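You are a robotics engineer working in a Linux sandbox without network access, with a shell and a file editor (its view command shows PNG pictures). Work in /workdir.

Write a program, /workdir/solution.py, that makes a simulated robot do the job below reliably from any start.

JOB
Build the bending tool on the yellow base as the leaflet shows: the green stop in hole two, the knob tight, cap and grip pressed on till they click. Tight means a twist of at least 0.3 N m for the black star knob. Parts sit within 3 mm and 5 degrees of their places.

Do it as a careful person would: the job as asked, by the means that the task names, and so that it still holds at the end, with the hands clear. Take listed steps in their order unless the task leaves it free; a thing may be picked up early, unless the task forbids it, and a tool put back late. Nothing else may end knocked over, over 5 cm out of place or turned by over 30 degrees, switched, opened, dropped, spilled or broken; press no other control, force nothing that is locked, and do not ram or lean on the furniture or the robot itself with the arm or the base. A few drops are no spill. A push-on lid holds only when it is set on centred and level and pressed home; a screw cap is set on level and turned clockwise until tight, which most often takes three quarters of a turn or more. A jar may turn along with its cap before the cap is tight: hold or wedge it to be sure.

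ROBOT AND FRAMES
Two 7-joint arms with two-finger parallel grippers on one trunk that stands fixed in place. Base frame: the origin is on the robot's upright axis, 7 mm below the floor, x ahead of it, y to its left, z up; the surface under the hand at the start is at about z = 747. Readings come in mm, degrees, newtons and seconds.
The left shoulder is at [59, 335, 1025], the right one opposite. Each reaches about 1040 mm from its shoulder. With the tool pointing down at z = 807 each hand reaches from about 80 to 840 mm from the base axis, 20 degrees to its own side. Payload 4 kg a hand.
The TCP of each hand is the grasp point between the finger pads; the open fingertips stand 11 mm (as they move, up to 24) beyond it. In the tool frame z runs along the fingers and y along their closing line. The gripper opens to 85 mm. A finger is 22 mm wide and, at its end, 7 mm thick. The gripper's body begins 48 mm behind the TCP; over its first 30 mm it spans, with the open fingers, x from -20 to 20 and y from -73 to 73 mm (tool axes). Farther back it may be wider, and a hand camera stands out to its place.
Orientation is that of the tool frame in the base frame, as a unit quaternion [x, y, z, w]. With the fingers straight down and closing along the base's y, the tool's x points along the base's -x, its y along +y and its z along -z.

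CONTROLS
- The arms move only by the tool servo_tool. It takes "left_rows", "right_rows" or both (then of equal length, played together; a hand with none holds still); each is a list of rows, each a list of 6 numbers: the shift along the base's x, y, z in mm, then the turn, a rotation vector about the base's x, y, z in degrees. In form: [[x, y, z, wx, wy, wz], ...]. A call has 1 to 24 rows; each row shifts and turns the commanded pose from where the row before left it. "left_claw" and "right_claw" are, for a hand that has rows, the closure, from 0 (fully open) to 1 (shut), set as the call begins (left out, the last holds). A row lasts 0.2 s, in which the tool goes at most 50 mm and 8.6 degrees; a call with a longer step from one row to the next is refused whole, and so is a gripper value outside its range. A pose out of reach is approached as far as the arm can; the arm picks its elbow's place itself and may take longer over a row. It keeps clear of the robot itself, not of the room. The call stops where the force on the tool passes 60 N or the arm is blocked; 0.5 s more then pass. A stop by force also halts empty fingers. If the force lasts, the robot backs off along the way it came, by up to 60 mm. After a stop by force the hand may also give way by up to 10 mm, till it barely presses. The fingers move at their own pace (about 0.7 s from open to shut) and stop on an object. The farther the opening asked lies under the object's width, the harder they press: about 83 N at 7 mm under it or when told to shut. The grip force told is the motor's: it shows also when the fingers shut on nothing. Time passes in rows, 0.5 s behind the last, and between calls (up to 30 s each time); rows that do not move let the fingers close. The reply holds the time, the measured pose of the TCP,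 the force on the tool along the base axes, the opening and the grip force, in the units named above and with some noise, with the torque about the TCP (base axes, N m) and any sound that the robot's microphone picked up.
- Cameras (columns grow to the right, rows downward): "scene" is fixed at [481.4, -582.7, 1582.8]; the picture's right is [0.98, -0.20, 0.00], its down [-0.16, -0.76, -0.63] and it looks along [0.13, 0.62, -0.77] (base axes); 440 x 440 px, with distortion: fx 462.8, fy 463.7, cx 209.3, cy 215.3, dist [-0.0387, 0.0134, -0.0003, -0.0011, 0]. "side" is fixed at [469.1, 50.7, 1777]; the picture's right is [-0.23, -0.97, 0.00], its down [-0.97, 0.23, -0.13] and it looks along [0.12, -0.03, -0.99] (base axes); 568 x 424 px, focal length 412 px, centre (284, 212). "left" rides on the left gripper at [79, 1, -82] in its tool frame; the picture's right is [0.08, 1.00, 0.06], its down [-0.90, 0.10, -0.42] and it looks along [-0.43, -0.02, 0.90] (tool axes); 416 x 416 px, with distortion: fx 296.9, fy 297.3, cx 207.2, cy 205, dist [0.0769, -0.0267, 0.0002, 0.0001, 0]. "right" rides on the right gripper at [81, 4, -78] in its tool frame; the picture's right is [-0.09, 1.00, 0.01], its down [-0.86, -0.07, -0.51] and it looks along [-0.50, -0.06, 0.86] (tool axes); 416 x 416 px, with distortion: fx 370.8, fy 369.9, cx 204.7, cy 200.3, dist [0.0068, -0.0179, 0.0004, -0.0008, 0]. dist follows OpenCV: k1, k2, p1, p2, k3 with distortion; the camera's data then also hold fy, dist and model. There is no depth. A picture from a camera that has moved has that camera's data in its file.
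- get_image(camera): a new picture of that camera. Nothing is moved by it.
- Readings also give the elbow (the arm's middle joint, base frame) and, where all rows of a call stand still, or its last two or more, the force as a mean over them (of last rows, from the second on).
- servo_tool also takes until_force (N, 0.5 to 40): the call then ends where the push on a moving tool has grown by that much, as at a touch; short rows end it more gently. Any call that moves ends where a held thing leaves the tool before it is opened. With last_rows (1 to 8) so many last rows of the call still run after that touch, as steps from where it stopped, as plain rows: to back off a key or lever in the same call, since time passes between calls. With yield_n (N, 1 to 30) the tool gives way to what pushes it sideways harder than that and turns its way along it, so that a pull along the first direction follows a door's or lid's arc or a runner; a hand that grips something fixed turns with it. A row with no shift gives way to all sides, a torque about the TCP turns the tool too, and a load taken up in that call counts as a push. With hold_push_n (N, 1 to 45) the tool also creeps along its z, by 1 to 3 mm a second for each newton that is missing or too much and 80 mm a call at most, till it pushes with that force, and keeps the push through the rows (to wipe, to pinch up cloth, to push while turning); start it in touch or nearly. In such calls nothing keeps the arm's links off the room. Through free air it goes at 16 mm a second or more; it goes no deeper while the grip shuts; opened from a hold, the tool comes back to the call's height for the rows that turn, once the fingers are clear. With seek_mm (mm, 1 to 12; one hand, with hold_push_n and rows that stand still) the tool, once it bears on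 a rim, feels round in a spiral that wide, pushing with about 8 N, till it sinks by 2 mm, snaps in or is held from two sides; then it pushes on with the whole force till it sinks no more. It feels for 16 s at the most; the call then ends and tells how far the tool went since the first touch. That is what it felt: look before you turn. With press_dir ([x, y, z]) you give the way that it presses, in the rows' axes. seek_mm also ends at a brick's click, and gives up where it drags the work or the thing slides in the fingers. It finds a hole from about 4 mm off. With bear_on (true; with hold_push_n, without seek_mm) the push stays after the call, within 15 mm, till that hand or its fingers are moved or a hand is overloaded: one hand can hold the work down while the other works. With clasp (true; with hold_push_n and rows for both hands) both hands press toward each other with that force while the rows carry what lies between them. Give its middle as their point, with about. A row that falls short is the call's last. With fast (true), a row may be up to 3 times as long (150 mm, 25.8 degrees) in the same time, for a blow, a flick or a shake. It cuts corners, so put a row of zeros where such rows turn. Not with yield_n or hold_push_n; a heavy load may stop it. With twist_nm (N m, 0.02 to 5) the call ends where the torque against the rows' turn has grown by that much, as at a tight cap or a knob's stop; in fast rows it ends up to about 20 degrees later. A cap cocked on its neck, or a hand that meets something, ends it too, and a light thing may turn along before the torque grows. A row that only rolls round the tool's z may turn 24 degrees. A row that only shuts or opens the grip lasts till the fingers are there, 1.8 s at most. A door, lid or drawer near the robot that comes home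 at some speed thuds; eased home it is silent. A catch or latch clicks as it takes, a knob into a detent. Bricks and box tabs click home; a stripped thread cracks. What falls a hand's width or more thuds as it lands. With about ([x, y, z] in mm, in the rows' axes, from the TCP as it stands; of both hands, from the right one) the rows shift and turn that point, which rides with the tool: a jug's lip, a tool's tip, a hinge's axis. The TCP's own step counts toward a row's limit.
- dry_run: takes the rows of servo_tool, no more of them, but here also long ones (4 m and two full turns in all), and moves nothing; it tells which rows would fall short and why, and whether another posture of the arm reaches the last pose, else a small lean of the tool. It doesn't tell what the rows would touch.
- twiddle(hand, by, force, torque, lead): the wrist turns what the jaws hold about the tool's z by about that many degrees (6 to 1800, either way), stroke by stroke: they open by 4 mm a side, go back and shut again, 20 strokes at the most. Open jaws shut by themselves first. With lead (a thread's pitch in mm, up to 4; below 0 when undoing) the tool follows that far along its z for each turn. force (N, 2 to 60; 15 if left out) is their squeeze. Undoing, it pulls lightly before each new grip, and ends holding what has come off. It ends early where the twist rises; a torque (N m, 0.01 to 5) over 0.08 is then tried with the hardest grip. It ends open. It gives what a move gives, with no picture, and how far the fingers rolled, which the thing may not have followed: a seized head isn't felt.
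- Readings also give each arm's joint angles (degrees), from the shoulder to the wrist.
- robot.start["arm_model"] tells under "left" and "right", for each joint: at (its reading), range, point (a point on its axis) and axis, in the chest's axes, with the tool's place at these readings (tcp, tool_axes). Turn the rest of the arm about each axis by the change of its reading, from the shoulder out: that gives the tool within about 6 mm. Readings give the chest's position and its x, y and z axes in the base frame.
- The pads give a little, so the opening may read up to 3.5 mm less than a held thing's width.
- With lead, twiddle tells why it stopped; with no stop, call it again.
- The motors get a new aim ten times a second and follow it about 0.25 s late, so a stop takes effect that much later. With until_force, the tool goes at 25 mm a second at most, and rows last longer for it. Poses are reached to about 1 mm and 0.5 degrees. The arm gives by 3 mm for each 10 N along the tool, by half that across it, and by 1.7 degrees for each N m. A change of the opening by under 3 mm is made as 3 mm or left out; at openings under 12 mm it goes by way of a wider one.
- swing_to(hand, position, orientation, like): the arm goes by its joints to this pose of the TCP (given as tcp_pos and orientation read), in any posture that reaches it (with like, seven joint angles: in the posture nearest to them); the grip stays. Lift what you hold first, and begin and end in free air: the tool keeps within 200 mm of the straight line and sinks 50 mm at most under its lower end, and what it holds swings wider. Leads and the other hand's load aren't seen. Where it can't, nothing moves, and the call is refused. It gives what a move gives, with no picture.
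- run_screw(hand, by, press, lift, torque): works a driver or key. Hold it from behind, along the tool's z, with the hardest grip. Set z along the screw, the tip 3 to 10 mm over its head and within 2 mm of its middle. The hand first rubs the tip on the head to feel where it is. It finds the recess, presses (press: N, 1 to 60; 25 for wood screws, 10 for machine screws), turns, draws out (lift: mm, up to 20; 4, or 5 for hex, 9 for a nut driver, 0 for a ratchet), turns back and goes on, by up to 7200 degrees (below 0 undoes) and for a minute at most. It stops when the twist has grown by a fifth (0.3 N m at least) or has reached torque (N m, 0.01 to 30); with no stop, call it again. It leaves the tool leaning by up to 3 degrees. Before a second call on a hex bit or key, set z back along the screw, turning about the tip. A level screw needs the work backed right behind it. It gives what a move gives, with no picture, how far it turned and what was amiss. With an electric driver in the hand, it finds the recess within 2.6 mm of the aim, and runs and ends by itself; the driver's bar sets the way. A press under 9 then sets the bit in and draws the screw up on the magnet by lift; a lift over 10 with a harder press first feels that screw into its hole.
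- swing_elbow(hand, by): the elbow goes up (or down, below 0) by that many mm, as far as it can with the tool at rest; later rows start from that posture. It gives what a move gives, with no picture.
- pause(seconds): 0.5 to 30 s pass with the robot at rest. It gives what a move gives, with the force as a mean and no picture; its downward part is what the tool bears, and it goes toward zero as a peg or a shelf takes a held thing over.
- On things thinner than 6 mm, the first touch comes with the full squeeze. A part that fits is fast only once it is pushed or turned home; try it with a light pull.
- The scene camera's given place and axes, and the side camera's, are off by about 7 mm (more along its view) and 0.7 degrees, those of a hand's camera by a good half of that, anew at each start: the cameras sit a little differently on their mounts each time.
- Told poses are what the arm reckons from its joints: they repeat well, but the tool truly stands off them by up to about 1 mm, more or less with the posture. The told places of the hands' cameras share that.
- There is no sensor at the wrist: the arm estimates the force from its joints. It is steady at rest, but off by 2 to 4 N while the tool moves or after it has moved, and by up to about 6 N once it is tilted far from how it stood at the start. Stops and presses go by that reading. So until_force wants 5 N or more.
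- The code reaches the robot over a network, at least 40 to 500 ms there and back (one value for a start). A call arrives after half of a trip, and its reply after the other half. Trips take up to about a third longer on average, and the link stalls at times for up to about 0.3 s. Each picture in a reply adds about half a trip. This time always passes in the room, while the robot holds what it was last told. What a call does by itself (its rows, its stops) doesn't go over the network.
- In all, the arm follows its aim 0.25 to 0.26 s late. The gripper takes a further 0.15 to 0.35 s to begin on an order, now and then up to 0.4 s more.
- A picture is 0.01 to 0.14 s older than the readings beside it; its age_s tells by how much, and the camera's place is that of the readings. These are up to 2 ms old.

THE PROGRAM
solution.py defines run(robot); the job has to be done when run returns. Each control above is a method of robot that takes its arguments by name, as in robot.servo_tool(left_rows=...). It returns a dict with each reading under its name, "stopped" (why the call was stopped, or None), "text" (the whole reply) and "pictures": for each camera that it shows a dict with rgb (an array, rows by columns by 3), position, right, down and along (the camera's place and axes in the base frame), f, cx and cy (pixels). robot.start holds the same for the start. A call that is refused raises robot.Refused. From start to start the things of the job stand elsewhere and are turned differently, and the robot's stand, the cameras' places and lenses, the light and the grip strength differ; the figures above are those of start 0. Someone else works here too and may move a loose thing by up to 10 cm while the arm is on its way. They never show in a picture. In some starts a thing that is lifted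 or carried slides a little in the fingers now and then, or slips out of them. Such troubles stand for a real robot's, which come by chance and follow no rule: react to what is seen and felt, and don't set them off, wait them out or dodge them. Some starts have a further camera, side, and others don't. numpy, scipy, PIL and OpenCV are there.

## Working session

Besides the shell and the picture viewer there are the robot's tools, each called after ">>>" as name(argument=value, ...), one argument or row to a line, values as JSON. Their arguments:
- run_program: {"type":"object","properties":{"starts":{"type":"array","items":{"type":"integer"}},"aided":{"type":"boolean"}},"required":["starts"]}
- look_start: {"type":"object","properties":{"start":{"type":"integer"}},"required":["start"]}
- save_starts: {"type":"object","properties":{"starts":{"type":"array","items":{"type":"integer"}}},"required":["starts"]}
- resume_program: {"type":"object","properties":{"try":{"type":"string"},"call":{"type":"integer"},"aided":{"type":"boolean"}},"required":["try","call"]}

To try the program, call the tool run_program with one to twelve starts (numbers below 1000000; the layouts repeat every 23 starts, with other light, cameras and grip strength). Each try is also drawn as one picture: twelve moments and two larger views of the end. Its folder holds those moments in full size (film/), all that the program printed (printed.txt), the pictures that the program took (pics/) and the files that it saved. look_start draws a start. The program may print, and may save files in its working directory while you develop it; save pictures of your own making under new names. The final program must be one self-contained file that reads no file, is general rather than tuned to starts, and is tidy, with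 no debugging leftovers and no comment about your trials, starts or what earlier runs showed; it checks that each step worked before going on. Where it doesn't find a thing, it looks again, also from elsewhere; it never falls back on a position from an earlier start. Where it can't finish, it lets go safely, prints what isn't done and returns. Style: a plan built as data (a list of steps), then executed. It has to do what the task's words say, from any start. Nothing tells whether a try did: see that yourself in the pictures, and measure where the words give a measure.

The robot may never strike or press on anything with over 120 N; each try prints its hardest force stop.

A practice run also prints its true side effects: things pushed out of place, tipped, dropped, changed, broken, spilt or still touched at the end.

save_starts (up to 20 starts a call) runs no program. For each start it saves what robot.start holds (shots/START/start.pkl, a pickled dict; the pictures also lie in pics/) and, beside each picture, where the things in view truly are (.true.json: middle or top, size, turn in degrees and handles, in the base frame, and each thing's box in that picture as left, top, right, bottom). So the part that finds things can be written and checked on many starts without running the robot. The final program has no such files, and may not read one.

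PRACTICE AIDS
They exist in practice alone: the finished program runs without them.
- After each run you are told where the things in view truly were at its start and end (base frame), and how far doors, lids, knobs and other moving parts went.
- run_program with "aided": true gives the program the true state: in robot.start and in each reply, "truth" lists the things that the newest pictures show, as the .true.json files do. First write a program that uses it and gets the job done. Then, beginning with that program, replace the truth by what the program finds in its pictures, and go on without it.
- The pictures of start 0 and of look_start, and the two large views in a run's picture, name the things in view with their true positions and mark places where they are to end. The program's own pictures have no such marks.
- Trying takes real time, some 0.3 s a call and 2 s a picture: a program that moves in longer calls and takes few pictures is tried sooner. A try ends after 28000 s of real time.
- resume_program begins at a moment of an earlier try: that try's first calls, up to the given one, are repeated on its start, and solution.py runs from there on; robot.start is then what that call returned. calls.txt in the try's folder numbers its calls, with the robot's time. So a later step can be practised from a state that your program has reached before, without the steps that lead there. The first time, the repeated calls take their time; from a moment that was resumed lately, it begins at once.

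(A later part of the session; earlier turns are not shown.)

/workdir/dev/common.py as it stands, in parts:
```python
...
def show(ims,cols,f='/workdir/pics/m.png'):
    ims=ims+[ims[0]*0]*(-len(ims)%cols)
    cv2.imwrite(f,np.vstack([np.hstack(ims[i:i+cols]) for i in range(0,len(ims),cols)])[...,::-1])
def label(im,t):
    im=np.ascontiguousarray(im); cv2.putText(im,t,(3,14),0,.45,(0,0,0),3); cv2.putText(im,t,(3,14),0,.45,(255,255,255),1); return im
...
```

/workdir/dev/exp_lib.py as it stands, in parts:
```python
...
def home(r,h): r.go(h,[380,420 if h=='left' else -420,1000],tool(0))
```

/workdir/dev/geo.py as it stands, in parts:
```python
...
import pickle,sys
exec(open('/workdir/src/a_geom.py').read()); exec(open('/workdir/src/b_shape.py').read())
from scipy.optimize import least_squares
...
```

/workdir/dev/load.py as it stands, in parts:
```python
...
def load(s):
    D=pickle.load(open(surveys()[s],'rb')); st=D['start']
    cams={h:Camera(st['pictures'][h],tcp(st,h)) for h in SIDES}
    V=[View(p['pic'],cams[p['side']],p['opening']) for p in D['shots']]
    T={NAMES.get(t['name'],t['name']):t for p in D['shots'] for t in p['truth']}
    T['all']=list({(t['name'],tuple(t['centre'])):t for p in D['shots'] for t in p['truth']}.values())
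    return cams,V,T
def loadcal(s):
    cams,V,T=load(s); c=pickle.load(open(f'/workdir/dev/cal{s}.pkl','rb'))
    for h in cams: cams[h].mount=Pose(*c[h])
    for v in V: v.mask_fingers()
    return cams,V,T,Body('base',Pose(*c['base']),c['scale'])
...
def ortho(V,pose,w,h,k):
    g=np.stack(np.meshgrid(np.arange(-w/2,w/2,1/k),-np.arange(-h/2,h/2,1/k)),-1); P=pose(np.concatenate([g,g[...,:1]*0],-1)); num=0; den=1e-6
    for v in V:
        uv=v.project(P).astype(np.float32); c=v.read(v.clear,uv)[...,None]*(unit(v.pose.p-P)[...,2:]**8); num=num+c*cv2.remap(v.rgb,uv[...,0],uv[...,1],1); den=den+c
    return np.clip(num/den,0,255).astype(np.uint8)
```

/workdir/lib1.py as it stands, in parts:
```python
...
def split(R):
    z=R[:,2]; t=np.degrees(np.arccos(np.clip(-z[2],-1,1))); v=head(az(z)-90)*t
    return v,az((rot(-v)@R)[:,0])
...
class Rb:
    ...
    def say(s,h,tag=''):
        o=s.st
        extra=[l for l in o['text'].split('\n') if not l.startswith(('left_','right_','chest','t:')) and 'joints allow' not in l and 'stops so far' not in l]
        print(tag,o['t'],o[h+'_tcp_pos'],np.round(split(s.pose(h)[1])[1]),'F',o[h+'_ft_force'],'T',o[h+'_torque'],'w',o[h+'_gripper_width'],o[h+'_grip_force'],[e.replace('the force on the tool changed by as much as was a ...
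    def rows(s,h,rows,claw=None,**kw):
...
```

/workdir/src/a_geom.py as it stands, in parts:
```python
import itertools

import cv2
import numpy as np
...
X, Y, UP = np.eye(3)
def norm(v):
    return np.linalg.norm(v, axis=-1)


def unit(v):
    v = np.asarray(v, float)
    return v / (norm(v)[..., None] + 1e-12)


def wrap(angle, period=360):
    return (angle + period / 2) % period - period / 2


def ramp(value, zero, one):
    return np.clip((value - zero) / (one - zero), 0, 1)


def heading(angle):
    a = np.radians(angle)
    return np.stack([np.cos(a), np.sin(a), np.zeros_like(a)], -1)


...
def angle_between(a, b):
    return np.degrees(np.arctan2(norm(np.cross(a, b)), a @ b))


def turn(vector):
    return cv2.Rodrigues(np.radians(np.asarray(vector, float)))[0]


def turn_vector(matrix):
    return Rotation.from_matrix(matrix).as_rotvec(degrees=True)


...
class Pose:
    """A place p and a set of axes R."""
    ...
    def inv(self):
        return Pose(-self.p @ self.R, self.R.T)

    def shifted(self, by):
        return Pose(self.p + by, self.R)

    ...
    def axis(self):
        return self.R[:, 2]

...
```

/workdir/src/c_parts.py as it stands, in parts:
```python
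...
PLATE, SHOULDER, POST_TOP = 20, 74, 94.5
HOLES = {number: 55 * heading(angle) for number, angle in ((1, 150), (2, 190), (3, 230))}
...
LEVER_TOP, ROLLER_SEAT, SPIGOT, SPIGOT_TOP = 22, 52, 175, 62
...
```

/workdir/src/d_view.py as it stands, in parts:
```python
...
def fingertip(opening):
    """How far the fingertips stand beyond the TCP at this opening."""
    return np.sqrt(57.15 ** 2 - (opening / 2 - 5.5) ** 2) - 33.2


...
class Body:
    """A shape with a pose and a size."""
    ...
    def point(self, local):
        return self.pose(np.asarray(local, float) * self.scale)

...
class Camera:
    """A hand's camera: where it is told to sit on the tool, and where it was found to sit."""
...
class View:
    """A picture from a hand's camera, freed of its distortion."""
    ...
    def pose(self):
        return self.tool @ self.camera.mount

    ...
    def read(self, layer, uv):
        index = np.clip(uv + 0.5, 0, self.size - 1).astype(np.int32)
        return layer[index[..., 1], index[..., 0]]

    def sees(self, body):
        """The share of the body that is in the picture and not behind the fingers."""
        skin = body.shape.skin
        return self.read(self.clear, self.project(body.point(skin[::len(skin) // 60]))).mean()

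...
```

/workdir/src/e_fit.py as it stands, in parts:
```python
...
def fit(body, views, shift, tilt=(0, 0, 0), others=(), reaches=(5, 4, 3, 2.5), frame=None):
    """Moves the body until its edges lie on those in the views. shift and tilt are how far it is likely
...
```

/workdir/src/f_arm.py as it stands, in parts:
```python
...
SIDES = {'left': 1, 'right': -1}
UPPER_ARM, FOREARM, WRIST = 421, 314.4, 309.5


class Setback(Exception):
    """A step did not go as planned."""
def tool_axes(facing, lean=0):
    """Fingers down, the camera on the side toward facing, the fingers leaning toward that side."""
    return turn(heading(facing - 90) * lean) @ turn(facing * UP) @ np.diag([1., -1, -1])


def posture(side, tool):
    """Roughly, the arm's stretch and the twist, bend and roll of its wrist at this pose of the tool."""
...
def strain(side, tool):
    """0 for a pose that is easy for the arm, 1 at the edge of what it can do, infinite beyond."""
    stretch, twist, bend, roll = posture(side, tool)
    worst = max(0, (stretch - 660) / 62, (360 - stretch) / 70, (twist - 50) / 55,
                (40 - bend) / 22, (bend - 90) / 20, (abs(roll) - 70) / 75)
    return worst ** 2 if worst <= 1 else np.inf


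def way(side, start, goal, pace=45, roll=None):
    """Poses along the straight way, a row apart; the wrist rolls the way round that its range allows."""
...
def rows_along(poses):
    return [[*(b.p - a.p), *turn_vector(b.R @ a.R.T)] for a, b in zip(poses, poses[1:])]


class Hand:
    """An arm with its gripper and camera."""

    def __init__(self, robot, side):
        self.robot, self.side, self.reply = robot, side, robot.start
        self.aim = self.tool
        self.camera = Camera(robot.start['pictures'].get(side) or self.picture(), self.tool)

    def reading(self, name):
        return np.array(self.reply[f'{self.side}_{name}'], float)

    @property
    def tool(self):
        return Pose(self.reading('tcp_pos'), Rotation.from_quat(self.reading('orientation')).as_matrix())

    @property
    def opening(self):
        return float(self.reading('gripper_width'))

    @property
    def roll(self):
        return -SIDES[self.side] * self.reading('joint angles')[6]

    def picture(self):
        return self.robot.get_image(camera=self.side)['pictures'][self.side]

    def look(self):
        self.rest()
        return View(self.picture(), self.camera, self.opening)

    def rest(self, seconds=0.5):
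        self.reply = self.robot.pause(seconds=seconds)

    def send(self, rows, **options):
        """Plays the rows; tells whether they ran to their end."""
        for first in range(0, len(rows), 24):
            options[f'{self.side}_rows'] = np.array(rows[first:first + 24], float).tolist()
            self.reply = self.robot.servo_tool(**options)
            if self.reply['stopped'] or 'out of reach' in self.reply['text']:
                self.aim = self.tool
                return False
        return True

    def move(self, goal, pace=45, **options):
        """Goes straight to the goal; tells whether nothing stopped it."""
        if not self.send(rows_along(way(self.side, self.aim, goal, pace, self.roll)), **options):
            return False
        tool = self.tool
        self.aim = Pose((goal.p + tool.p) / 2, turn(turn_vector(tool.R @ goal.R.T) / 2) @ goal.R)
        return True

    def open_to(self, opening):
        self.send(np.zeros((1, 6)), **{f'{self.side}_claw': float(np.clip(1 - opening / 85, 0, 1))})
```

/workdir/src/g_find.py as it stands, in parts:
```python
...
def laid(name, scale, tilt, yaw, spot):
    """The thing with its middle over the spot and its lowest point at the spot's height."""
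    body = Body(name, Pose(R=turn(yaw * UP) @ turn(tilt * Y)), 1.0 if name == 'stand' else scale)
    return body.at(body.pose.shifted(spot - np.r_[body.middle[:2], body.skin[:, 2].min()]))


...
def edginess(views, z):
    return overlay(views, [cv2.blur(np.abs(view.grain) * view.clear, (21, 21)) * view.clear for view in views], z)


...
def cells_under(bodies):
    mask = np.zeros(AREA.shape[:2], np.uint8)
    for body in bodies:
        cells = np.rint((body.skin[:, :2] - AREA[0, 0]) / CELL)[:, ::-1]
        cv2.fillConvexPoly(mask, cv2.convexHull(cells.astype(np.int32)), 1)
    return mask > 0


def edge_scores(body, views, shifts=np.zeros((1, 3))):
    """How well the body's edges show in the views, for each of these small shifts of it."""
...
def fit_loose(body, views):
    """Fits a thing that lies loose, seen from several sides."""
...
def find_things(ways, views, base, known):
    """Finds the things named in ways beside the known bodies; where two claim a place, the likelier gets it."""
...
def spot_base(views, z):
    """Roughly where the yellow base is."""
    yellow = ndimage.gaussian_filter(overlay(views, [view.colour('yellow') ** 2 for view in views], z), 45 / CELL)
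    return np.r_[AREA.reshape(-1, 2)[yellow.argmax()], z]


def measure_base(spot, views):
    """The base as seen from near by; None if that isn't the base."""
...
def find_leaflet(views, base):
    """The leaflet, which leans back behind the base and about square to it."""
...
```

View /workdir/pics/m.png

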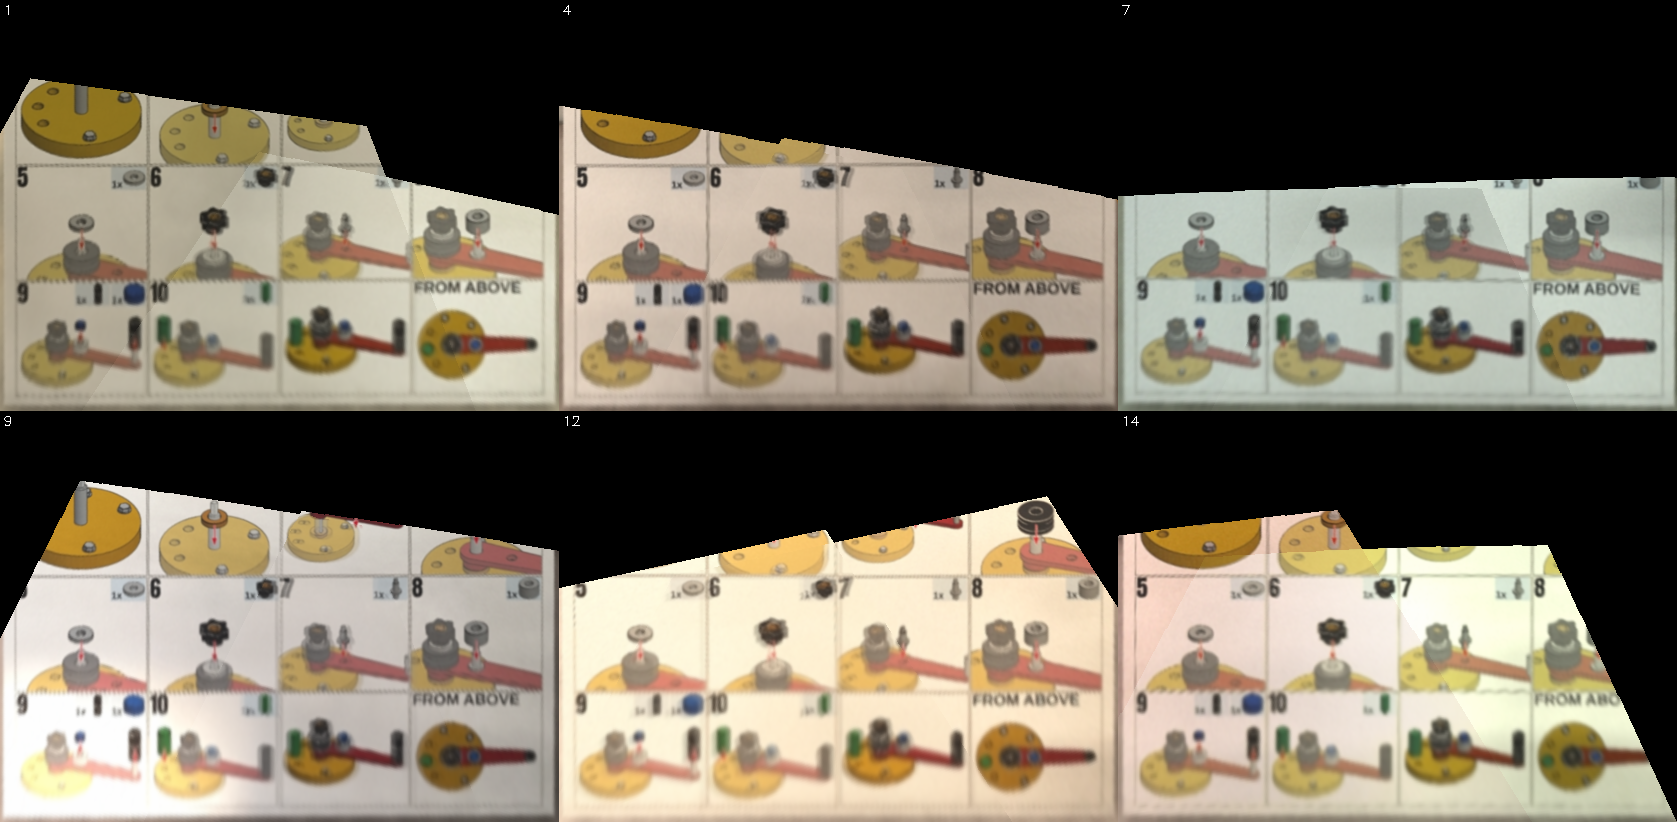

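```bash
cd /workdir && cat truth.py | head -30; python - <<'EOF'
import json,glob,numpy as np,collections
N={'bar stop','thrust ring','bending lever','forming die','thick washer','roller pin','steel roller','black star knob','pin cap','lever grip'}
info=collections.defaultdict(list)
for s in range(23):
    T={}
    for f in glob.glob(f'shots/{s}/pics/*.true.json'):
        d=json.load(open(f)); d=d if isinstance(d,list) else d.get('things',d)
        for t in d: T[(t['name'],tuple(t.get('centre',t.get('top',[]))))]=t
    parts=[t for t in T.values() if t['name'] in N]
    for t in T.values():
        if t['name'] not in N and 'centre' in t:
            dm=min(np.linalg.norm(np.array(t['centre'][:2])-p['centre'][:2]) for p in parts)
            info[t['name']].append((s,dm,t['size']))
for n,v in info.items(): print(n,len(v),'min dist %.0f'%min(x[1] for x in v),v[0][2])
EOF
```

```text
import json,glob
def truth(s):
    out={}
    for f in glob.glob(f'/workdir/shots/{s}/pics/*.true.json'):
        for t in json.load(open(f))['things']:
            out[t['name']]=t
    return out
pin holder 20 min dist 39 [84.0, 224.0, 17.0]
plain baluster 36 min dist 85 [12.0, 12.0, 172.0]
twisted baluster 19 min dist 81 [15.0, 15.0, 172.0]
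bar stand 12 min dist 81 [76.0, 170.0, 30.0]
lever rest 6 min dist 8 [124.0, 48.0, 17.0]
```

```bash
cd /workdir && export OMP_NUM_THREADS=1 && cat > dev/t3.py <<'EOF'
exec(open('/workdir/dev/load.py').read())
ims=[]
for s in (1,2,4,5,6,7,8,9,10,11,12,13):
    cams,V,T,b=loadcal(s)
    P=Pose([660,0,b.pose.p[2]+10],turn(-90*UP))
    ims.append(label(ortho(V[:18],P,1100,700,.6),str(s)))
show(ims,3)
EOF
python dev/t3.py
```

```text
(no output)
```

View /workdir/pics/m.png

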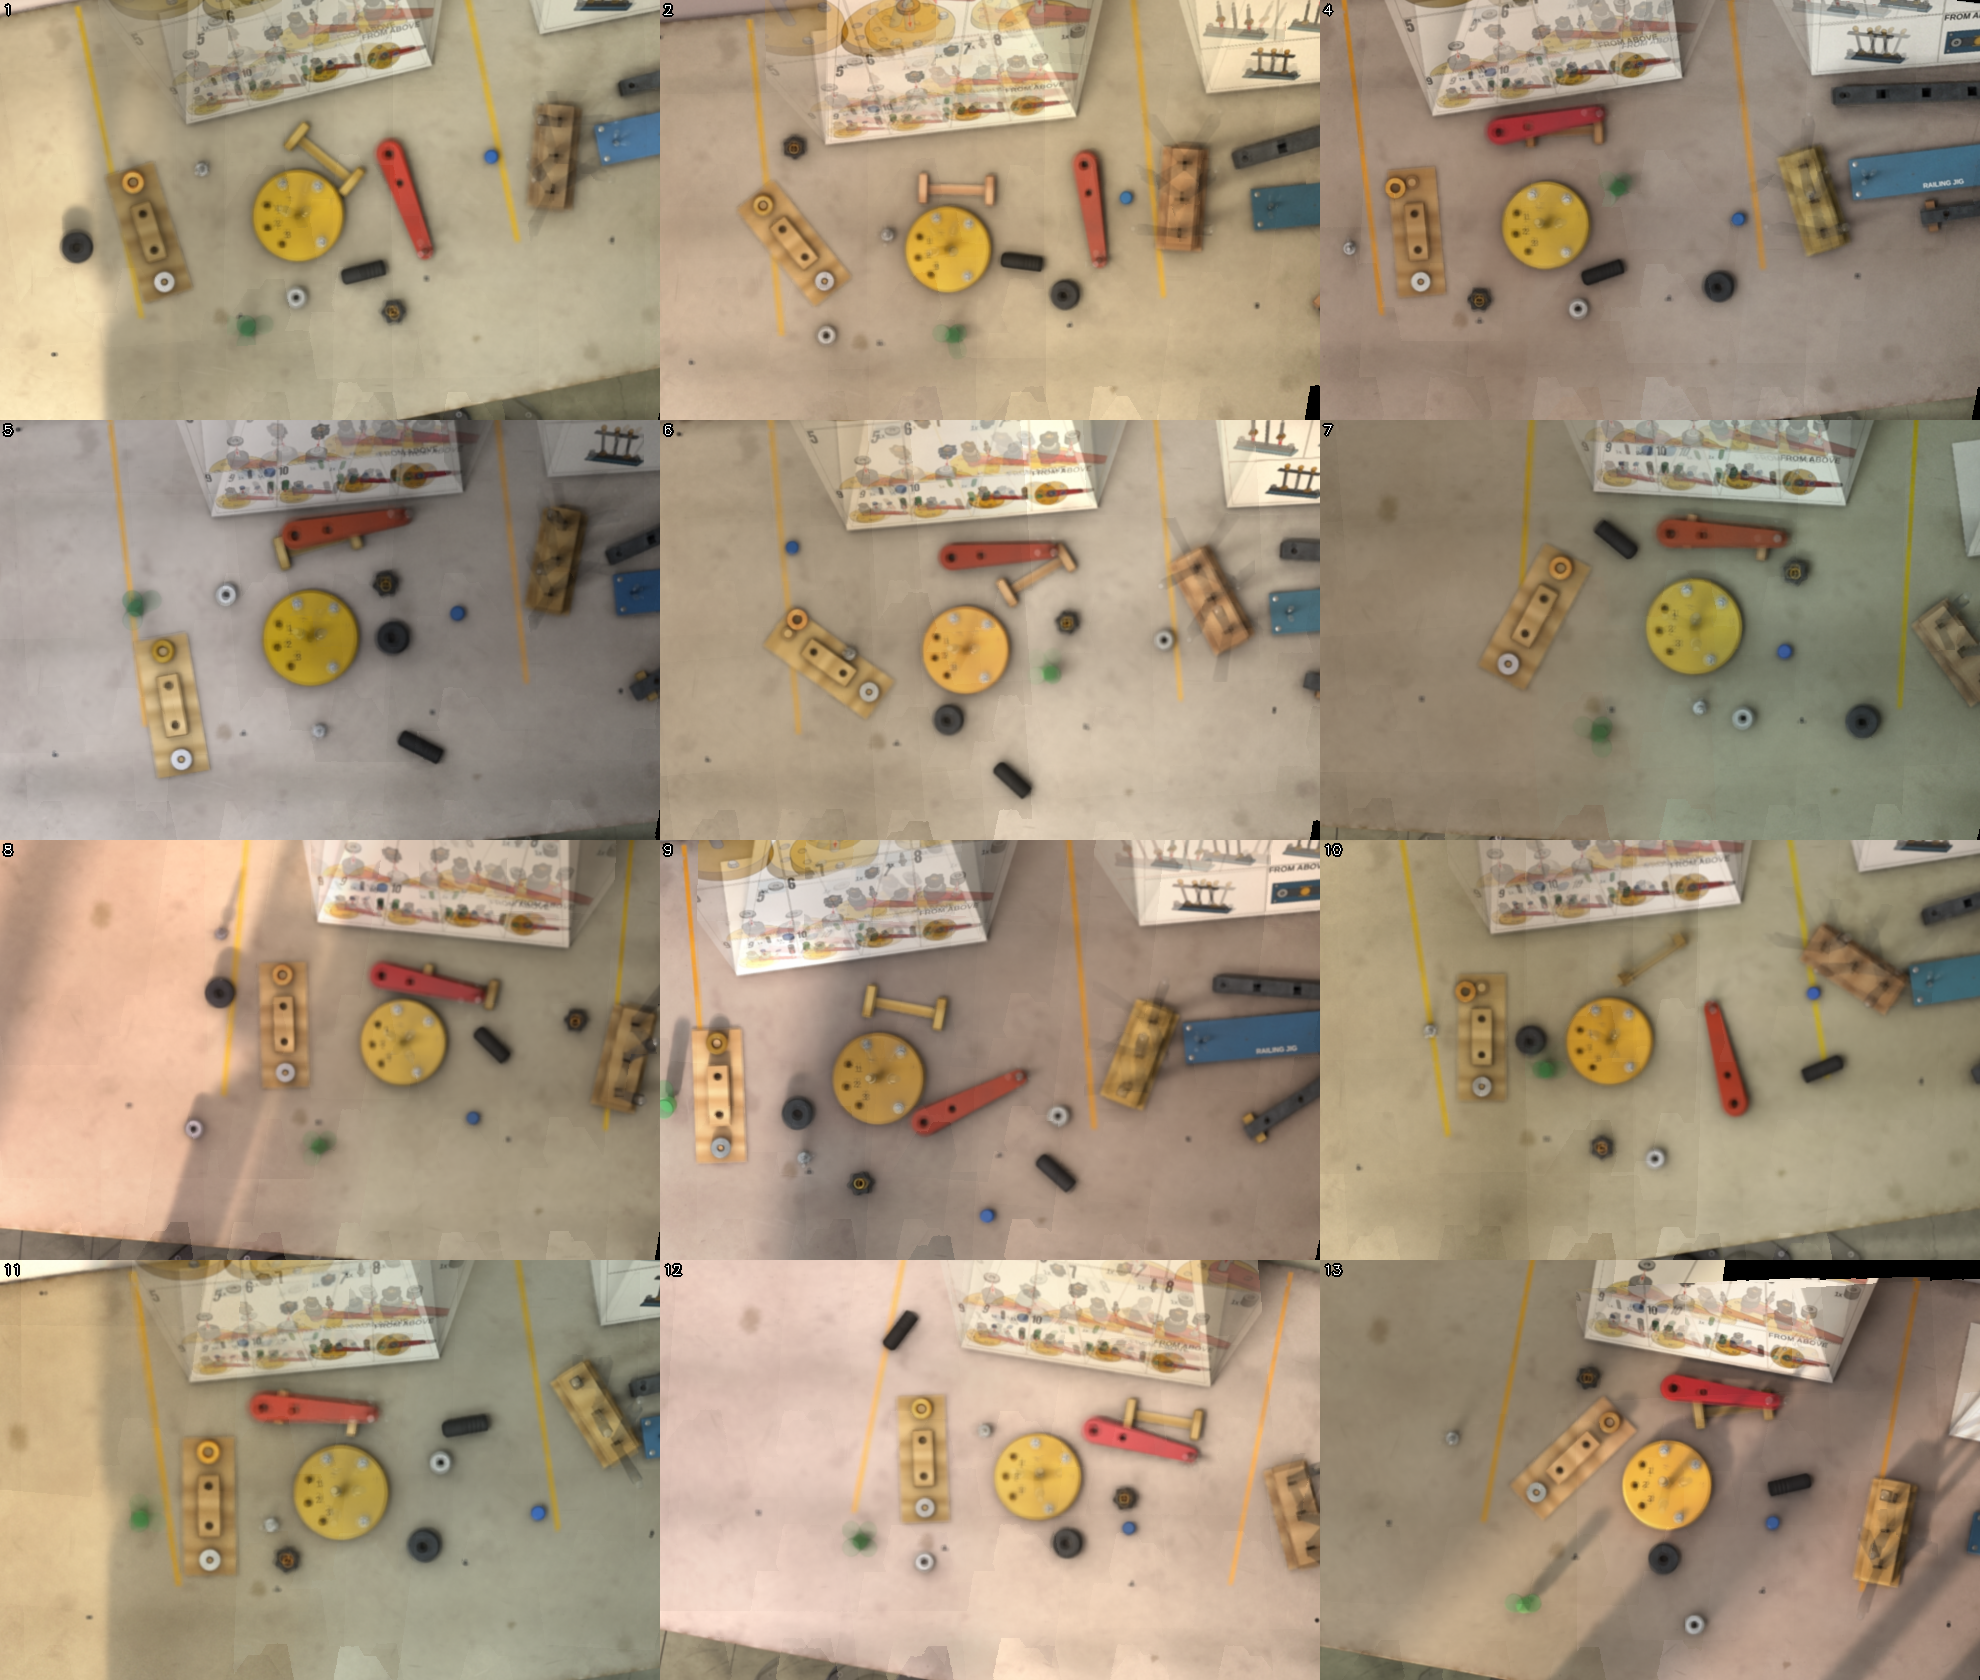

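```bash
cd /workdir && export OMP_NUM_THREADS=1 && cat basepos.py | head -30; python basepos.py 2>&1 | tail -36; tail -30 runs/012_start0/solution.py; tail -20 runs/012_start0/printed.txt | cut -c1-250; tail -22 runs/011_start0/solution.py; tail -32 runs/011_start0/printed.txt | cut -c1-250
```

```text
import pickle,numpy as np,cv2,sys
from truth import truth
def ray(p,u,v):
    K=np.array([[p['f'],0,p['cx']],[0,p.get('fy',p['f']),p['cy']],[0,0,1]])
    x,y=cv2.undistortPoints(np.array([[[u,v]]],float),K,np.array(p.get('dist',np.zeros(5)),float))[0,0]
    return p['right']*x+p['down']*y+p['along']
for s in range(23):
    st=pickle.load(open(f'shots/{s}/start.pkl','rb'))
    z=truth(s)['forming die']['foot_top_z'][0]+16
    p=st['pictures']['scene']
    hsv=cv2.cvtColor(p['rgb'],cv2.COLOR_RGB2HSV)
    m=((hsv[...,0]>13)&(hsv[...,0]<38)&(hsv[...,1]>165)&(hsv[...,2]>70)).astype(np.uint8)
    m=cv2.morphologyEx(m,cv2.MORPH_CLOSE,np.ones((7,7)))
    n,l,stt,c=cv2.connectedComponentsWithStats(m); i=1+np.argmax(stt[1:,4])
    d=ray(p,*c[i]); P=p['position']+d*(z-p['position'][2])/d[2]
    print(s,P.round(),stt[i,4],[round(np.hypot(P[0]-59,P[1]-y)) for y in (335,-335)],p['position'],p['rgb'].shape,p['f'],[ (st['pictures'][h]['f'],st['pictures'][h]['rgb'].shape[:2]) for h in('left','right')],st['left_tcp_pos'],st['right_tcp_pos'])
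0 [671. -18. 763.] 3028 [706, 689] [ 481.4 -582.7 1582.8] (440, 440, 3) 462.8 [(296.9, (416, 416)), (370.8, (416, 416))] [491.0, 232.2, 1043.0] [425.5, -174.7, 1108.9]
1 [658.  27. 752.] 2343 [674, 700] [ 517.5 -987.3 1603.1] (440, 440, 3) 572.2 [(352.9, (416, 416)), (304.9, (416, 416))] [420.7, 185.7, 1096.1] [498.9, -216.3, 1059.8]
2 [586. 107. 756.] 2469 [575, 688] [  88.2  687.1 1346.6] (440, 440, 3) 508.2 [(338.0, (416, 416)), (320.1, (416, 416))] [498.8, 216.1, 1057.9] [528.4, -124.9, 1023.7]
3 [603. 145. 747.] 1319 [576, 725] [ 794.5 -339.3 1623.2] (440, 440, 3) 449.8 [(290.8, (416, 416)), (319.8, (416, 416))] [462.3, 422.8, 1012.5] [451.9, -85.5, 1106.8]
4 [ 629. -185.  755.] 137 [771, 589] [ 873.8 -266.3 1573.8] (440, 440, 3) 466.3 [(353.3, (416, 416)), (343.5, (416, 416))] [473.9, 265.5, 1042.0] [454.8, -72.0, 1087.3]
5 [643.  14. 755.] 2517 [666, 680] [ 276.1 -851.6 1730.5] (440, 440, 3) 566.6 [(382.0, (416, 416)), (326.5, (416, 416))] [411.8, 205.0, 1102.3] [437.2, -142.6, 1073.8]
6 [633.  40. 756.] 2016 [645, 685] [ 271.4  701.1 1371.6] (440, 440, 3) 448.4 [(382.5, (416, 416)), (338.3, (416, 416))] [402.9, 221.7, 1108.6] [413.7, -199.8, 1085.7]
7 [666. -27. 760.] 2200 [707, 681] [ 226.2  924.2 1549.2] (440, 440, 3) 577.9 [(359.6, (416, 416)), (354.5, (416, 416))] [432.2, 156.8, 1123.4] [465.1, -281.7, 1040.5]
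8 [ 659. -128.  759.] 2166 [758, 635] [ 210.2 -643.2 1533.6] (440, 440, 3) 465.1 [(366.2, (416, 416)), (312.7, (416, 416))] [439.3, 136.8, 1096.9] [427.1, -169.8, 1101.6]
9 [1022.  575.  761.] 498 [993, 1325] [ 407.3 -316.6 1635.1] (440, 440, 3) 433.4 [(370.8, (416, 416)), (332.8, (416, 416))] [394.5, 374.2, 1108.4] [374.7, -37.0, 1028.0]
10 [632.  68. 761.] 1240 [632, 700] [ 250.4 -920.9 2217. ] (440, 440, 3) 566.6 [(380.0, (416, 416)), (302.5, (416, 416))] [499.3, 214.5, 1051.7] [435.9, -143.5, 1126.1]
11 [639. -25. 746.] 2109 [683, 658] [ 735.2 -536.7 1564.7] (440, 440, 3) 410.8 [(348.4, (416, 416)), (322.9, (416, 416))] [486.0, 243.6, 1022.4] [484.7, -244.9, 1026.5]
12 [636. -67. 755.] 1785 [703, 636] [ 125.   903.2 1593.4] (440, 440, 3) 583.7 [(336.3, (416, 416)), (312.9, (416, 416))] [428.7, 165.4, 1083.4] [476.3, -261.9, 1030.9]
13 [621. -10. 765.] 2140 [659, 649] [ 287.1  750.5 1492.4] (440, 440, 3) 463.3 [(331.4, (416, 416)), (367.6, (416, 416))] [439.3, 135.0, 1111.6] [432.7, -155.6, 1130.7]
14 [620.  -8. 748.] 2352 [658, 650] [ 940.8  397.4 1566.1] (440, 440, 3) 379.6 [(337.8, (416, 416)), (354.2, (416, 416))] [489.4, 237.2, 1036.1] [483.3, -248.6, 1057.1]
15 [637. 130. 750.] 1243 [614, 742] [ -98.  1012.4 1519.8] (440, 440, 3) 572.2 [(348.1, (416, 416)), (360.6, (416, 416))] [550.2, 388.0, 1017.1] [449.7, -97.5, 1101.7]
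16 [634. -10. 763.] 1916 [670, 660] [ 125.5 -954.  1639.7] (440, 440, 3) 572.2 [(323.1, (416, 416)), (381.0, (416, 416))] [511.2, 184.7, 1031.9] [439.4, -135.8, 1046.1]
17 [636. 105. 754.] 1830 [621, 725] [ 241.6  800.8 1392.4] (440, 440, 3) 430.5 [(301.1, (416, 416)), (338.8, (416, 416))] [472.3, 268.5, 1033.2] [498.6, -215.4, 1058.6]
18 [580. -74. 753.] 3360 [663, 583] [ 301.  -986.8 1553.4] (440, 440, 3) 589.6 [(321.9, (416, 416)), (353.7, (416, 416))] [418.3, 192.4, 1110.7] [415.8, -196.2, 1099.9]
19 [649. -40. 753.] 2189 [699, 660] [ 471.4  588.8 1531.8] (440, 440, 3) 413.2 [(309.4, (416, 416)), (369.8, (416, 416))] [438.5, 138.8, 1107.5] [475.9, -262.1, 1031.5]
20 [578.  24. 752.] 2560 [605, 632] [ 271.2  766.9 1382.1] (440, 440, 3) 484.8 [(325.5, (416, 416)), (306.4, (416, 416))] [517.1, 166.2, 1030.8] [488.6, -237.7, 1071.5]
21 [631. -40. 762.] 3067 [684, 643] [ 399.3 -518.1 1556.6] (440, 440, 3) 411.2 [(374.2, (416, 416)), (319.2, (416, 416))] [421.7, 181.7, 1104.1] [431.9, -158.6, 1082.7]
22 [603. -11. 761.] 3101 [645, 634] [ 360.1  830.6 1544.9] (440, 440, 3) 595.5 [(365.5, (416, 416)), (323.4, (416, 416))] [328.0, 552.5, 1084.8] [493.3, -228.9, 1054.7]
    r.go(h,p,R,**kw)
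    for _ in range(2):
        if np.linalg.norm(r.pose(h)[0]-p)>.25: r.go(h,p,R)
def claw(r,h,w): return r.rows(h,[np.zeros(6)],claw=np.clip(1-w/85,0,1))
def pick(r,h,c,w,R):
    # c: where the fingertip middle goes
    p=np.array(c)-R[:,2]*tipz(w)
    r.go(h,p+Z*110,R,claw=1-(w+20)/85); exact(r,h,p+Z*25,R); r.go(h,p,R,step=10,until_force=12); r.say(h,'at'); exact(r,h,p,R)
    claw(r,h,0); r.say(h,'shut'); q=r.pose(h)[0]; r.go(h,p+Z*20,R,step=8); r.go(h,p+Z*125,R,settle=2); r.say(h,'lifted'); r.pic(h,'held')
    return q
def lower(r,h,d,n=1,f=10,tag='lower'):
    for i in range(n):
        k=int(np.ceil(d/n/3)); r.rows(h,[[0,0,-d/n/k,0,0,0]]*k,until_force=f); r.say(h,tag)
def home(r,h): r.go(h,[380,420 if h=='left' else -420,1000],tool(0))
def run(robot):
    r=Rb(robot); h='right'; claw(r,h,60); r.go(h,r.pose(h)[0]+Z*50); home(r,h); h='left'
    S=B+head(YAW)*52
    for c,w,dz,seat,hov,f in (([463.9,133.1,747.3],12,20,36,58,8),([707.5,120.4,747.3],32,4,53,90,8),([678.2,-231.7,747.3],22,2.5,73.5,90,8)):
        if c[1]<0: home(r,h); h='right'
        c=np.array(c); R=tool(-100 if w==32 else 0); r.go(h,c+Z*170,R); q=pick(r,h,c+Z*dz,w,R); off=R.T@(q-c); print('off',off)
        R=tool(YAW if h=='left' else YAW+180); p=S+Z*hov+R@off; r.go(h,np.r_[p[:2],915],R); exact(r,h,p,R); r.say(h,'hover'); r.pic(h,'hover')
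        lower(r,h,hov-seat+3,3,f)
        if w==22:
            for i in range(8): r.rows(h,[[0,0,-1.5,0,0,0]]); r.say(h,'press')
            r.rows(h,[[0,0,3,0,0,0]]*4);r.say(h,'back')
        claw(r,h,w+14); r.go(h,np.r_[p[:2],915],R); r.pic(h,'after')
    R=tool(114,45); o=np.array([547.5,144.4,760.3]); a=head(-66); r.go(h,[540,0,920],R); q=pick(r,h,o+a*45-Z*5.5,26,R); P=np.c_[-Z,head(24),a]; off=P.T@(q-o); G=P.T@R; print('off',off)
    for spin in range(0,360,30): print(spin,arm(h,B+head(YAW)*175+Z*96+rot([0,0,spin])@off,rot([0,0,spin])@G))
    Sp=rot([0,0,20]); R=Sp@G; p=B+head(YAW)*175+Z*96+Sp@off; r.go(h,[600,-150,950],tool(140)); r.go(h,p+Z*30,R); exact(r,h,p,R); r.say(h,'hover'); r.pic(h,'hover'); print(r.st['right_joint angles'])
    r.save()
press 568.3 [705.1, -46.8, 836.9] 104.0 F [-0.9, -1.9, 7.4] T [0.08, -0.02, 0.03] w 22.0 82.5 []
back 569.8 [703.7, -45.5, 842.8] 104.0 F [-1.6, -0.6, -0.4] T [0.07, -0.26, -0.22] w 22.0 83.5 []
at 581.7 [572.2, 88.0, 771.8] 114.0 F [-1.6, -1.5, -1.1] T [0.24, -0.02, -0.14] w 46.3 0.0 []
shut 585.7 [573.2, 88.2, 771.8] 114.0 F [-2.0, -2.4, -1.9] T [0.42, -0.06, -0.25] w 18.3 83.0 []
lifted 588.6 [572.0, 88.2, 896.3] 114.0 F [-1.3, -2.4, -2.0] T [0.28, -0.03, -0.32] w 18.3 82.7 []
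off [-11.5          0.61951892  61.79438645]
0 (np.float64(485.7032557661884), np.float64(36.56773075581121), np.float64(78.73500257867492))
30 (np.float64(488.0291994470907), np.float64(6.261266139255415), np.float64(136.1886006426577))
60 (np.float64(568.37367720716), np.float64(34.41138044634485), np.float64(-98.07943789664294))
90 (np.float64(683.9543643169173), np.float64(75.88602081709064), np.float64(-83.73824061276358))
120 None
150 None
180 None
210 None
240 None
270 None
300 (np.float64(677.7470390555151), np.float64(89.24031245298843), np.float64(68.47179717688763))
330 (np.float64(562.9040417988143), np.float64(63.32011311413651), np.float64(69.7061798375503))
hover 597.3 [722.7, -170.0, 904.5] -160.0 F [0.5, 0.6, 0.2] T [-0.29, -0.05, -0.12] w 26.0 82.9 []
[-22.9, 52.8, -57.5, 99.6, 105.3, 29.9, 105.0]
def exact(r,h,p,R,**kw):
    r.go(h,p,R,**kw)
    for _ in range(2):
        if np.linalg.norm(r.pose(h)[0]-p)>.25: r.go(h,p,R)
def claw(r,h,w): return r.rows(h,[np.zeros(6)],claw=np.clip(1-w/85,0,1))
def pick(r,h,c,w,R):
    # c: where the fingertip middle goes
    p=np.array(c)-R[:,2]*tipz(w)
    r.go(h,p+Z*110,R,claw=1-(w+20)/85); exact(r,h,p+Z*25,R); r.go(h,p,R,step=10,until_force=12); r.say(h,'at'); exact(r,h,p,R)
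    claw(r,h,0); r.say(h,'shut'); q=r.pose(h)[0]; r.go(h,p+Z*20,R,step=8); r.go(h,p+Z*125,R,settle=2); r.say(h,'lifted'); r.pic(h,'held')
    return q
def lower(r,h,d,n=1,f=10,tag='lower'):
    for i in range(n):
        k=int(np.ceil(d/n/3)); r.rows(h,[[0,0,-d/n/k,0,0,0]]*k,until_force=f); r.say(h,tag)
def home(r,h): r.go(h,[380,420 if h=='left' else -420,1000],tool(0))
def run(robot):
    r=Rb(robot); h='right'
    for k in range(26):
        o=r.rows(h,[[0,0,0,0,0,-1]]*2); T=np.mean([robot.pause(seconds=.5)['right_torque'] for _ in range(4)],0)
        print(round(split(r.pose(h)[1])[1],1),T.round(2),o['right_gripper_width'],[l for l in o['text'].split('\n') if 'sound' in l or 'heard' in l or 'stopped' in l])
        if abs(T[2])>2.5: break
    r.say(h)
-79.1 [ 0.02 -0.16  0.17] 37.7 []
-81.1 [-0.03 -0.08  0.25] 37.9 []
-83.2 [-0.01 -0.41  0.34] 37.9 []
-85.2 [0.15 0.12 0.28] 37.9 []
-86.8 [-0.04 -0.43  0.5 ] 37.9 []
-88.7 [0.04 0.32 0.34] 37.9 []
-90.6 [ 0.1  -0.03  0.4 ] 37.9 []
-92.5 [0.   0.26 0.47] 37.9 []
-94.4 [-0.18 -0.4   0.5 ] 37.9 []
-96.3 [-0.17 -0.16  0.51] 37.9 []
-98.3 [-0.25 -0.53  0.52] 37.9 []
-100.1 [-0.15 -0.33  0.68] 37.9 []
-102.1 [ 0.13 -0.06  0.76] 37.9 []
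-104.0 [0.34 0.23 0.77] 37.9 []
-105.8 [-0.02 -0.06  0.8 ] 38.4 []
-107.7 [-0.11  0.01  0.83] 38.4 []
-109.7 [-0.33 -0.4   0.87] 38.4 []
-111.6 [-0.11 -0.26  0.92] 38.4 []
-113.5 [ 0.11 -0.17  0.72] 38.4 []
-115.5 [0.55 0.29 0.42] 38.4 []
-117.5 [-0.29 -0.39  0.98] 38.4 []
-119.5 [-0.56 -0.72  1.07] 38.8 []
-121.4 [ 0.06 -0.13  0.9 ] 38.8 []
-123.4 [-0.72 -0.82  1.27] 38.8 []
-125.5 [-0.11 -0.34  0.78] 39.2 []
-127.7 [-0.2  -0.04  0.85] 39.2 []
 540.1 [691.5, 3.5, 860.2] -128.0 F [-3.4, -2.2, -0.4] T [0.46, 0.4, 1.17] w 39.2 82.7 []
```

```bash
cd /workdir && python - <<'EOF'
import re
p='src/a_geom.py'; s=open(p).read()
s=s.replace("import itertools\n","import itertools\nfrom typing import NamedTuple\n",1); open(p,'w').write(s)
p='src/f_arm.py'; s=open(p).read()
s=s.replace("(stretch - 660) / 62","(stretch - 660) / 68")
s=s[:s.index("class Hand:")]+'''class Hand:
    """An arm with its gripper and camera; load is the part that it holds, in the tool frame."""

    def __init__(self, robot, side):
        self.robot, self.side, self.reply = robot, side, robot.start
        self.aim, self.load, self.sounds = self.tool, None, ''
        self.camera = Camera(robot.start['pictures'].get(side) or self.picture(), self.tool)
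        self.parking = Pose([330, 520 * SIDES[side], 1060], tool_axes(30 * SIDES[side]))

    def reading(self, name):
        return np.array(self.reply[f'{self.side}_{name}'], float)

    @property
    def tool(self):
        return Pose(self.reading('tcp_pos'), Rotation.from_quat(self.reading('orientation')).as_matrix())

    @property
    def opening(self):
        return float(self.reading('gripper_width'))

    @property
    def roll(self):
        return -SIDES[self.side] * self.reading('joint angles')[6]

    def carried(self, tool=None):
        return self.load.at((tool or self.tool) @ self.load.pose)

    def note(self, reply):
        self.reply = reply
        self.sounds += f" {reply.get('heard') or ''}"

    def picture(self):
        return self.robot.get_image(camera=self.side)['pictures'][self.side]

    def look(self):
        self.rest()
        return View(self.picture(), self.camera, self.opening)

    def rest(self, seconds=0.5):
        self.note(self.robot.pause(seconds=seconds))

    def twist(self, samples=6):
        """The mean torque about the upright."""
        total = 0
        for _ in range(samples):
            self.rest()
            total += self.reading('torque')[2]
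        return total / samples

    def send(self, rows, **options):
        """Plays the rows; tells whether they ran to their end."""
        for first in range(0, len(rows), 24):
            options[f'{self.side}_rows'] = np.array(rows[first:first + 24], float).tolist()
            self.note(self.robot.servo_tool(**options))
            if self.reply['stopped'] or 'out of reach' in self.reply['text']:
                self.aim = self.tool
                return False
        return True

    def move(self, goal, pace=45, **options):
        """Goes straight to the goal; tells whether nothing stopped it."""
        if not self.send(rows_along(way(self.side, self.aim, goal, pace, self.roll)), **options):
            return False
        tool = self.tool
        self.aim = Pose((goal.p + tool.p) / 2, turn(turn_vector(tool.R @ goal.R.T) / 2) @ goal.R)
        return True

    def go(self, goal, pace=45, **options):
        if not self.move(goal, pace, **options):
            raise Setback(f"the {self.side} hand was stopped: {self.reply['stopped'] or 'out of reach'}")

    def lower(self, goal, pace=2, force=8):
        """Goes down to the goal or until it touches; gives how far above the goal it ends."""
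        self.move(goal, pace, until_force=force)
        return self.tool.p[2] - goal.p[2]

    def lift(self, height, pace=12):
        self.go(self.aim.shifted(height * UP), pace)

    def push_down(self, force, rows=np.zeros((6, 6)), **options):
        ended = self.send(rows, hold_push_n=force, press_dir=[0, 0, -1], **options)
        self.aim = self.tool
        return ended

    def open_to(self, opening):
        self.send(np.zeros((1, 6)), **{f'{self.side}_claw': float(np.clip(1 - opening / 85, 0, 1))})

    def let_go(self):
        self.open_to(self.opening + 2 * FINGER_GAP)
        self.aim, self.load = self.tool, None
'''
s=s.replace("UPPER_ARM, FOREARM, WRIST = 421, 314.4, 309.5\n","UPPER_ARM, FOREARM, WRIST = 421, 314.4, 309.5\nFINGER_GAP = 5\n")
open(p,'w').write(s)
EOF
cat > src/h_plan.py <<'EOF'


# ---------------------------------------------------------------- choosing holds and routes

HOVER = 110
ANY_SIDE, LEANS = range(0, 360, 15), range(-60, 61, 12)


class Grasp(NamedTuple):
    """Where a part may be held: its width there, how far above its foot the fingertips stay, the sides
    that the camera may be on (all alike to the part), how the fingers may lean, and how far along it is."""
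    width: float
    floor: float
    sides: range = ANY_SIDE
    leans: range = LEANS
    along: float = 0
    cost: float = 0


GRASPS = {
    'ring': [Grasp(36, 1.4)], 'die': [Grasp(50, 3)], 'washer': [Grasp(34, 1.4)],
    'knob': [Grasp(37, 11, range(0, 360, 60))], 'pin': [Grasp(12, 19.5)], 'roller': [Grasp(32, 3)],
    'cap': [Grasp(22, 2.5)], 'grip': [Grasp(26, 32)], 'stop': [Grasp(28, 36)],
    'lever': [Grasp(45 - 0.103 * x, 14, (180,), range(-30, 31, 10), x, abs(x - 72) / 25) for x in (56, 72, 88)],
}
# These don't show the lever's hub to the camera, so they only serve to lay it down elsewhere.
MAKESHIFT_GRASPS = {
    'lever': [Grasp(37.6, 14, (0,), range(-10, 31, 10), 72)]
    + [Grasp(12, LEVER_TOP + 3, (side,), range(-24, 37, 12), SPIGOT, 0.8 + abs(abs(side) - 90) / 40)
       for side in (-115, -90, -65, 65, 90, 115)],
}


class Transfer(NamedTuple):
    """How a part gets to a target: hold is the tool's pose in the part's frame."""
    cost: float = np.inf
    side: str = ''
    width: float = 0
    hold: Pose = None
    target: Pose = None


def gripper_boxes(width, spare):
    """One side of the gripper as boxes: x, y and z ranges, the radius of the edges, the least gap to keep."""
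    inner, outer, tip = width / 2, width / 2 + spare, fingertip(width)
    return np.array([(-11, 11, inner, outer + 6.5, tip - 38, tip, 3.2, 1.2),
                     (-9, 9, inner, outer + 13, tip - 50, tip - 6, 2, 1.5),
                     (-19.5, 19.5, inner - 3, outer + 33, tip - 62, tip - 40, 6, 2.5),
                     (-20, 20, -71, 71, -105, tip - 60, 10, 3),
                     (-45, 45, -45, 45, -380, -85, 44, 8),
                     (-55, -30, -18, 18, -118, -82, 2, 6),
                     (40, 100, -18, 18, -118, -76, 2, 6),
                     (35, 80, -47, 47, -162, -143, 2, 8)])


class Room:
    """The bench and the things on it, as something to keep clear of."""

    def __init__(self, bodies, bench):
        self.points, self.bench = np.vstack([body.skin for body in bodies]), bench
        self.tree = cKDTree(self.points)

    def gaps(self, tool, width, spare=0):
        """For each box of the gripper: its gap to the things, its height over the bench, the least allowed."""
        boxes = gripper_boxes(width, spare)
        low, high, radius, least = boxes[:, 0:6:2], boxes[:, 1:6:2], boxes[:, 6], boxes[:, 7]
        middle, half = (low + high) / 2, (high - low) / 2 - radius[:, None]
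        bottom = np.minimum(tool(middle), tool(middle * [1, -1, 1]))[:, 2] - half @ np.abs(tool.R[2]) - radius
        points = self.points[self.points[:, 2] > bottom.min() + (1 if spare else -40)]
        x, y, z = tool.inv()(points).T
        near = np.c_[x, np.abs(y), z][(np.abs(x - 20) < 115) & (np.abs(y) < 105) & (z < 60)]
        gaps = norm(np.maximum(np.abs(near[:, None] - middle) - half, 0)).min(0, initial=200) - radius
        return gaps, bottom - self.bench, least

    def crowding(self, tool, width):
        """0 if the opened gripper comes down to this pose with room to spare, infinite if it can't."""
        worst = 0
        for lift in (0, 20, 40):
            gaps, heights, least = self.gaps(tool.shifted(lift * UP), width, FINGER_GAP)
            if (np.minimum(gaps, heights + 1) < least).any():
                return np.inf
            worst = max(worst, np.sum((least / gaps) ** 2))
        return worst

    def leeway(self, hand, tool):
        """The least gap around the hand and its load at this pose."""
        leeway = np.min(self.gaps(tool, hand.opening)[:2])
        if hand.load:
            skin = hand.carried(tool).skin[::7]
            leeway = min(leeway, self.tree.query(skin, distance_upper_bound=40)[0].min(), skin[:, 2].min() - self.bench)
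        return leeway


def cheapest(options, further_cost):
    """The best of the (cost, option) pairs; the further cost is reckoned only where it can matter."""
    best = np.inf, None
    for cost, option in sorted(options, key=lambda pair: pair[0]):
        if cost < best[0]:
            best = min(best, (cost + further_cost(option), option), key=lambda pair: pair[0])
    return best


def hold_pose(part, bench, grasp, lean, side):
    """The tool in the part's frame, with as much of the pads on the part as its floor and the bench allow."""
    sin, cos = np.abs(heading(lean)[1::-1])
    beyond = min(5, abs(lean) / 3) * cos
    if abs(part.pose.axis[2]) < 0.7:
        beyond = min(12, part.point((grasp.floor + 4) * UP)[2] - bench - 2) - 4 - 7 * cos
    tip = part.scale * (grasp.along * X + grasp.floor * UP) + (4 + 7 * sin) * UP + np.sign(lean) * beyond * heading(side)
    axes = tool_axes(side, lean)
    return Pose(tip - (fingertip(grasp.width * part.scale) - 4) * axes[:, 2], axes)


def effort(arm, tool, rise, shunned):
    """How hard it is for the arm to come down to this pose; poses like those that have failed count extra."""
    slant, skew = angle_between(tool.axis, -UP), abs(tool.R[2, 1])
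    failures = sum(np.exp(-(norm(turn_vector(tool.R @ pose.R.T)) / 20) ** 2 - (norm(tool.p - pose.p) / 40) ** 2)
                   for side, pose in shunned if side == arm)
    return (strain(arm, tool) + strain(arm, tool.shifted(rise * UP))) / 2 + (slant / 55) ** 2 + 3 * skew + failures


def plan_transfer(room, part, target, rise, grasps, shunned):
    """The easiest way to take the part from where it lies to the target in one hold."""
    best = Transfer()
    for arm, grasp in itertools.product(SIDES, grasps):
        width = grasp.width * part.scale
        for lean in sorted(grasp.leans, key=abs):
            holds = {side: hold_pose(part, room.bench, grasp, lean, side) for side in grasp.sides}
            total, sides = grasp.cost, []
            for pose, height in ((part.pose, HOVER), (target, rise)):
                efforts = [(total + effort(arm, pose @ hold, height, shunned), side) for side, hold in holds.items()]
                total, side = cheapest([pair for pair in efforts if pair[0] < best.cost],
                                       lambda side: room.crowding(pose @ holds[side], width))
                if total >= best.cost:
                    break
                sides.append(side)
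            else:
                best = Transfer(total, arm, width, holds[sides[0]], target @ Pose(R=turn((sides[1] - sides[0]) * UP)))
    return best


def plan_stroke(room, knob, shunned):
    """The arm and the poses, 6 degrees apart, of the handiest clockwise stroke on the knob."""
    grasp, options = GRASPS['knob'][0], []
    for arm, lean in itertools.product(SIDES, (0, 8, 16, 24)):
        circuit = [knob.pose @ hold_pose(knob, room.bench, grasp, lean, -angle) for angle in range(0, 360, 6)]
        efforts = [effort(arm, tool, 40, shunned) for tool in circuit]
        for first, sixths in itertools.product(range(0, 60, 10), (1, 2, 3)):
            stroke = slice(first, first + 10 * sixths + 1)
            options.append((max((efforts * 2)[stroke]) + 1.2 / sixths + lean / 30, (arm, (circuit * 2)[stroke])))
    return cheapest(options, lambda option: max(room.crowding(tool, grasp.width * knob.scale + 5)
                                                for tool in option[1][::3]))[1]


def plan_route(room, hand, goal):
    """Poses to pass on the way to the goal: straight there, or higher up and nearer to the shoulder."""
    def drawn_in(pose, rise, pull):
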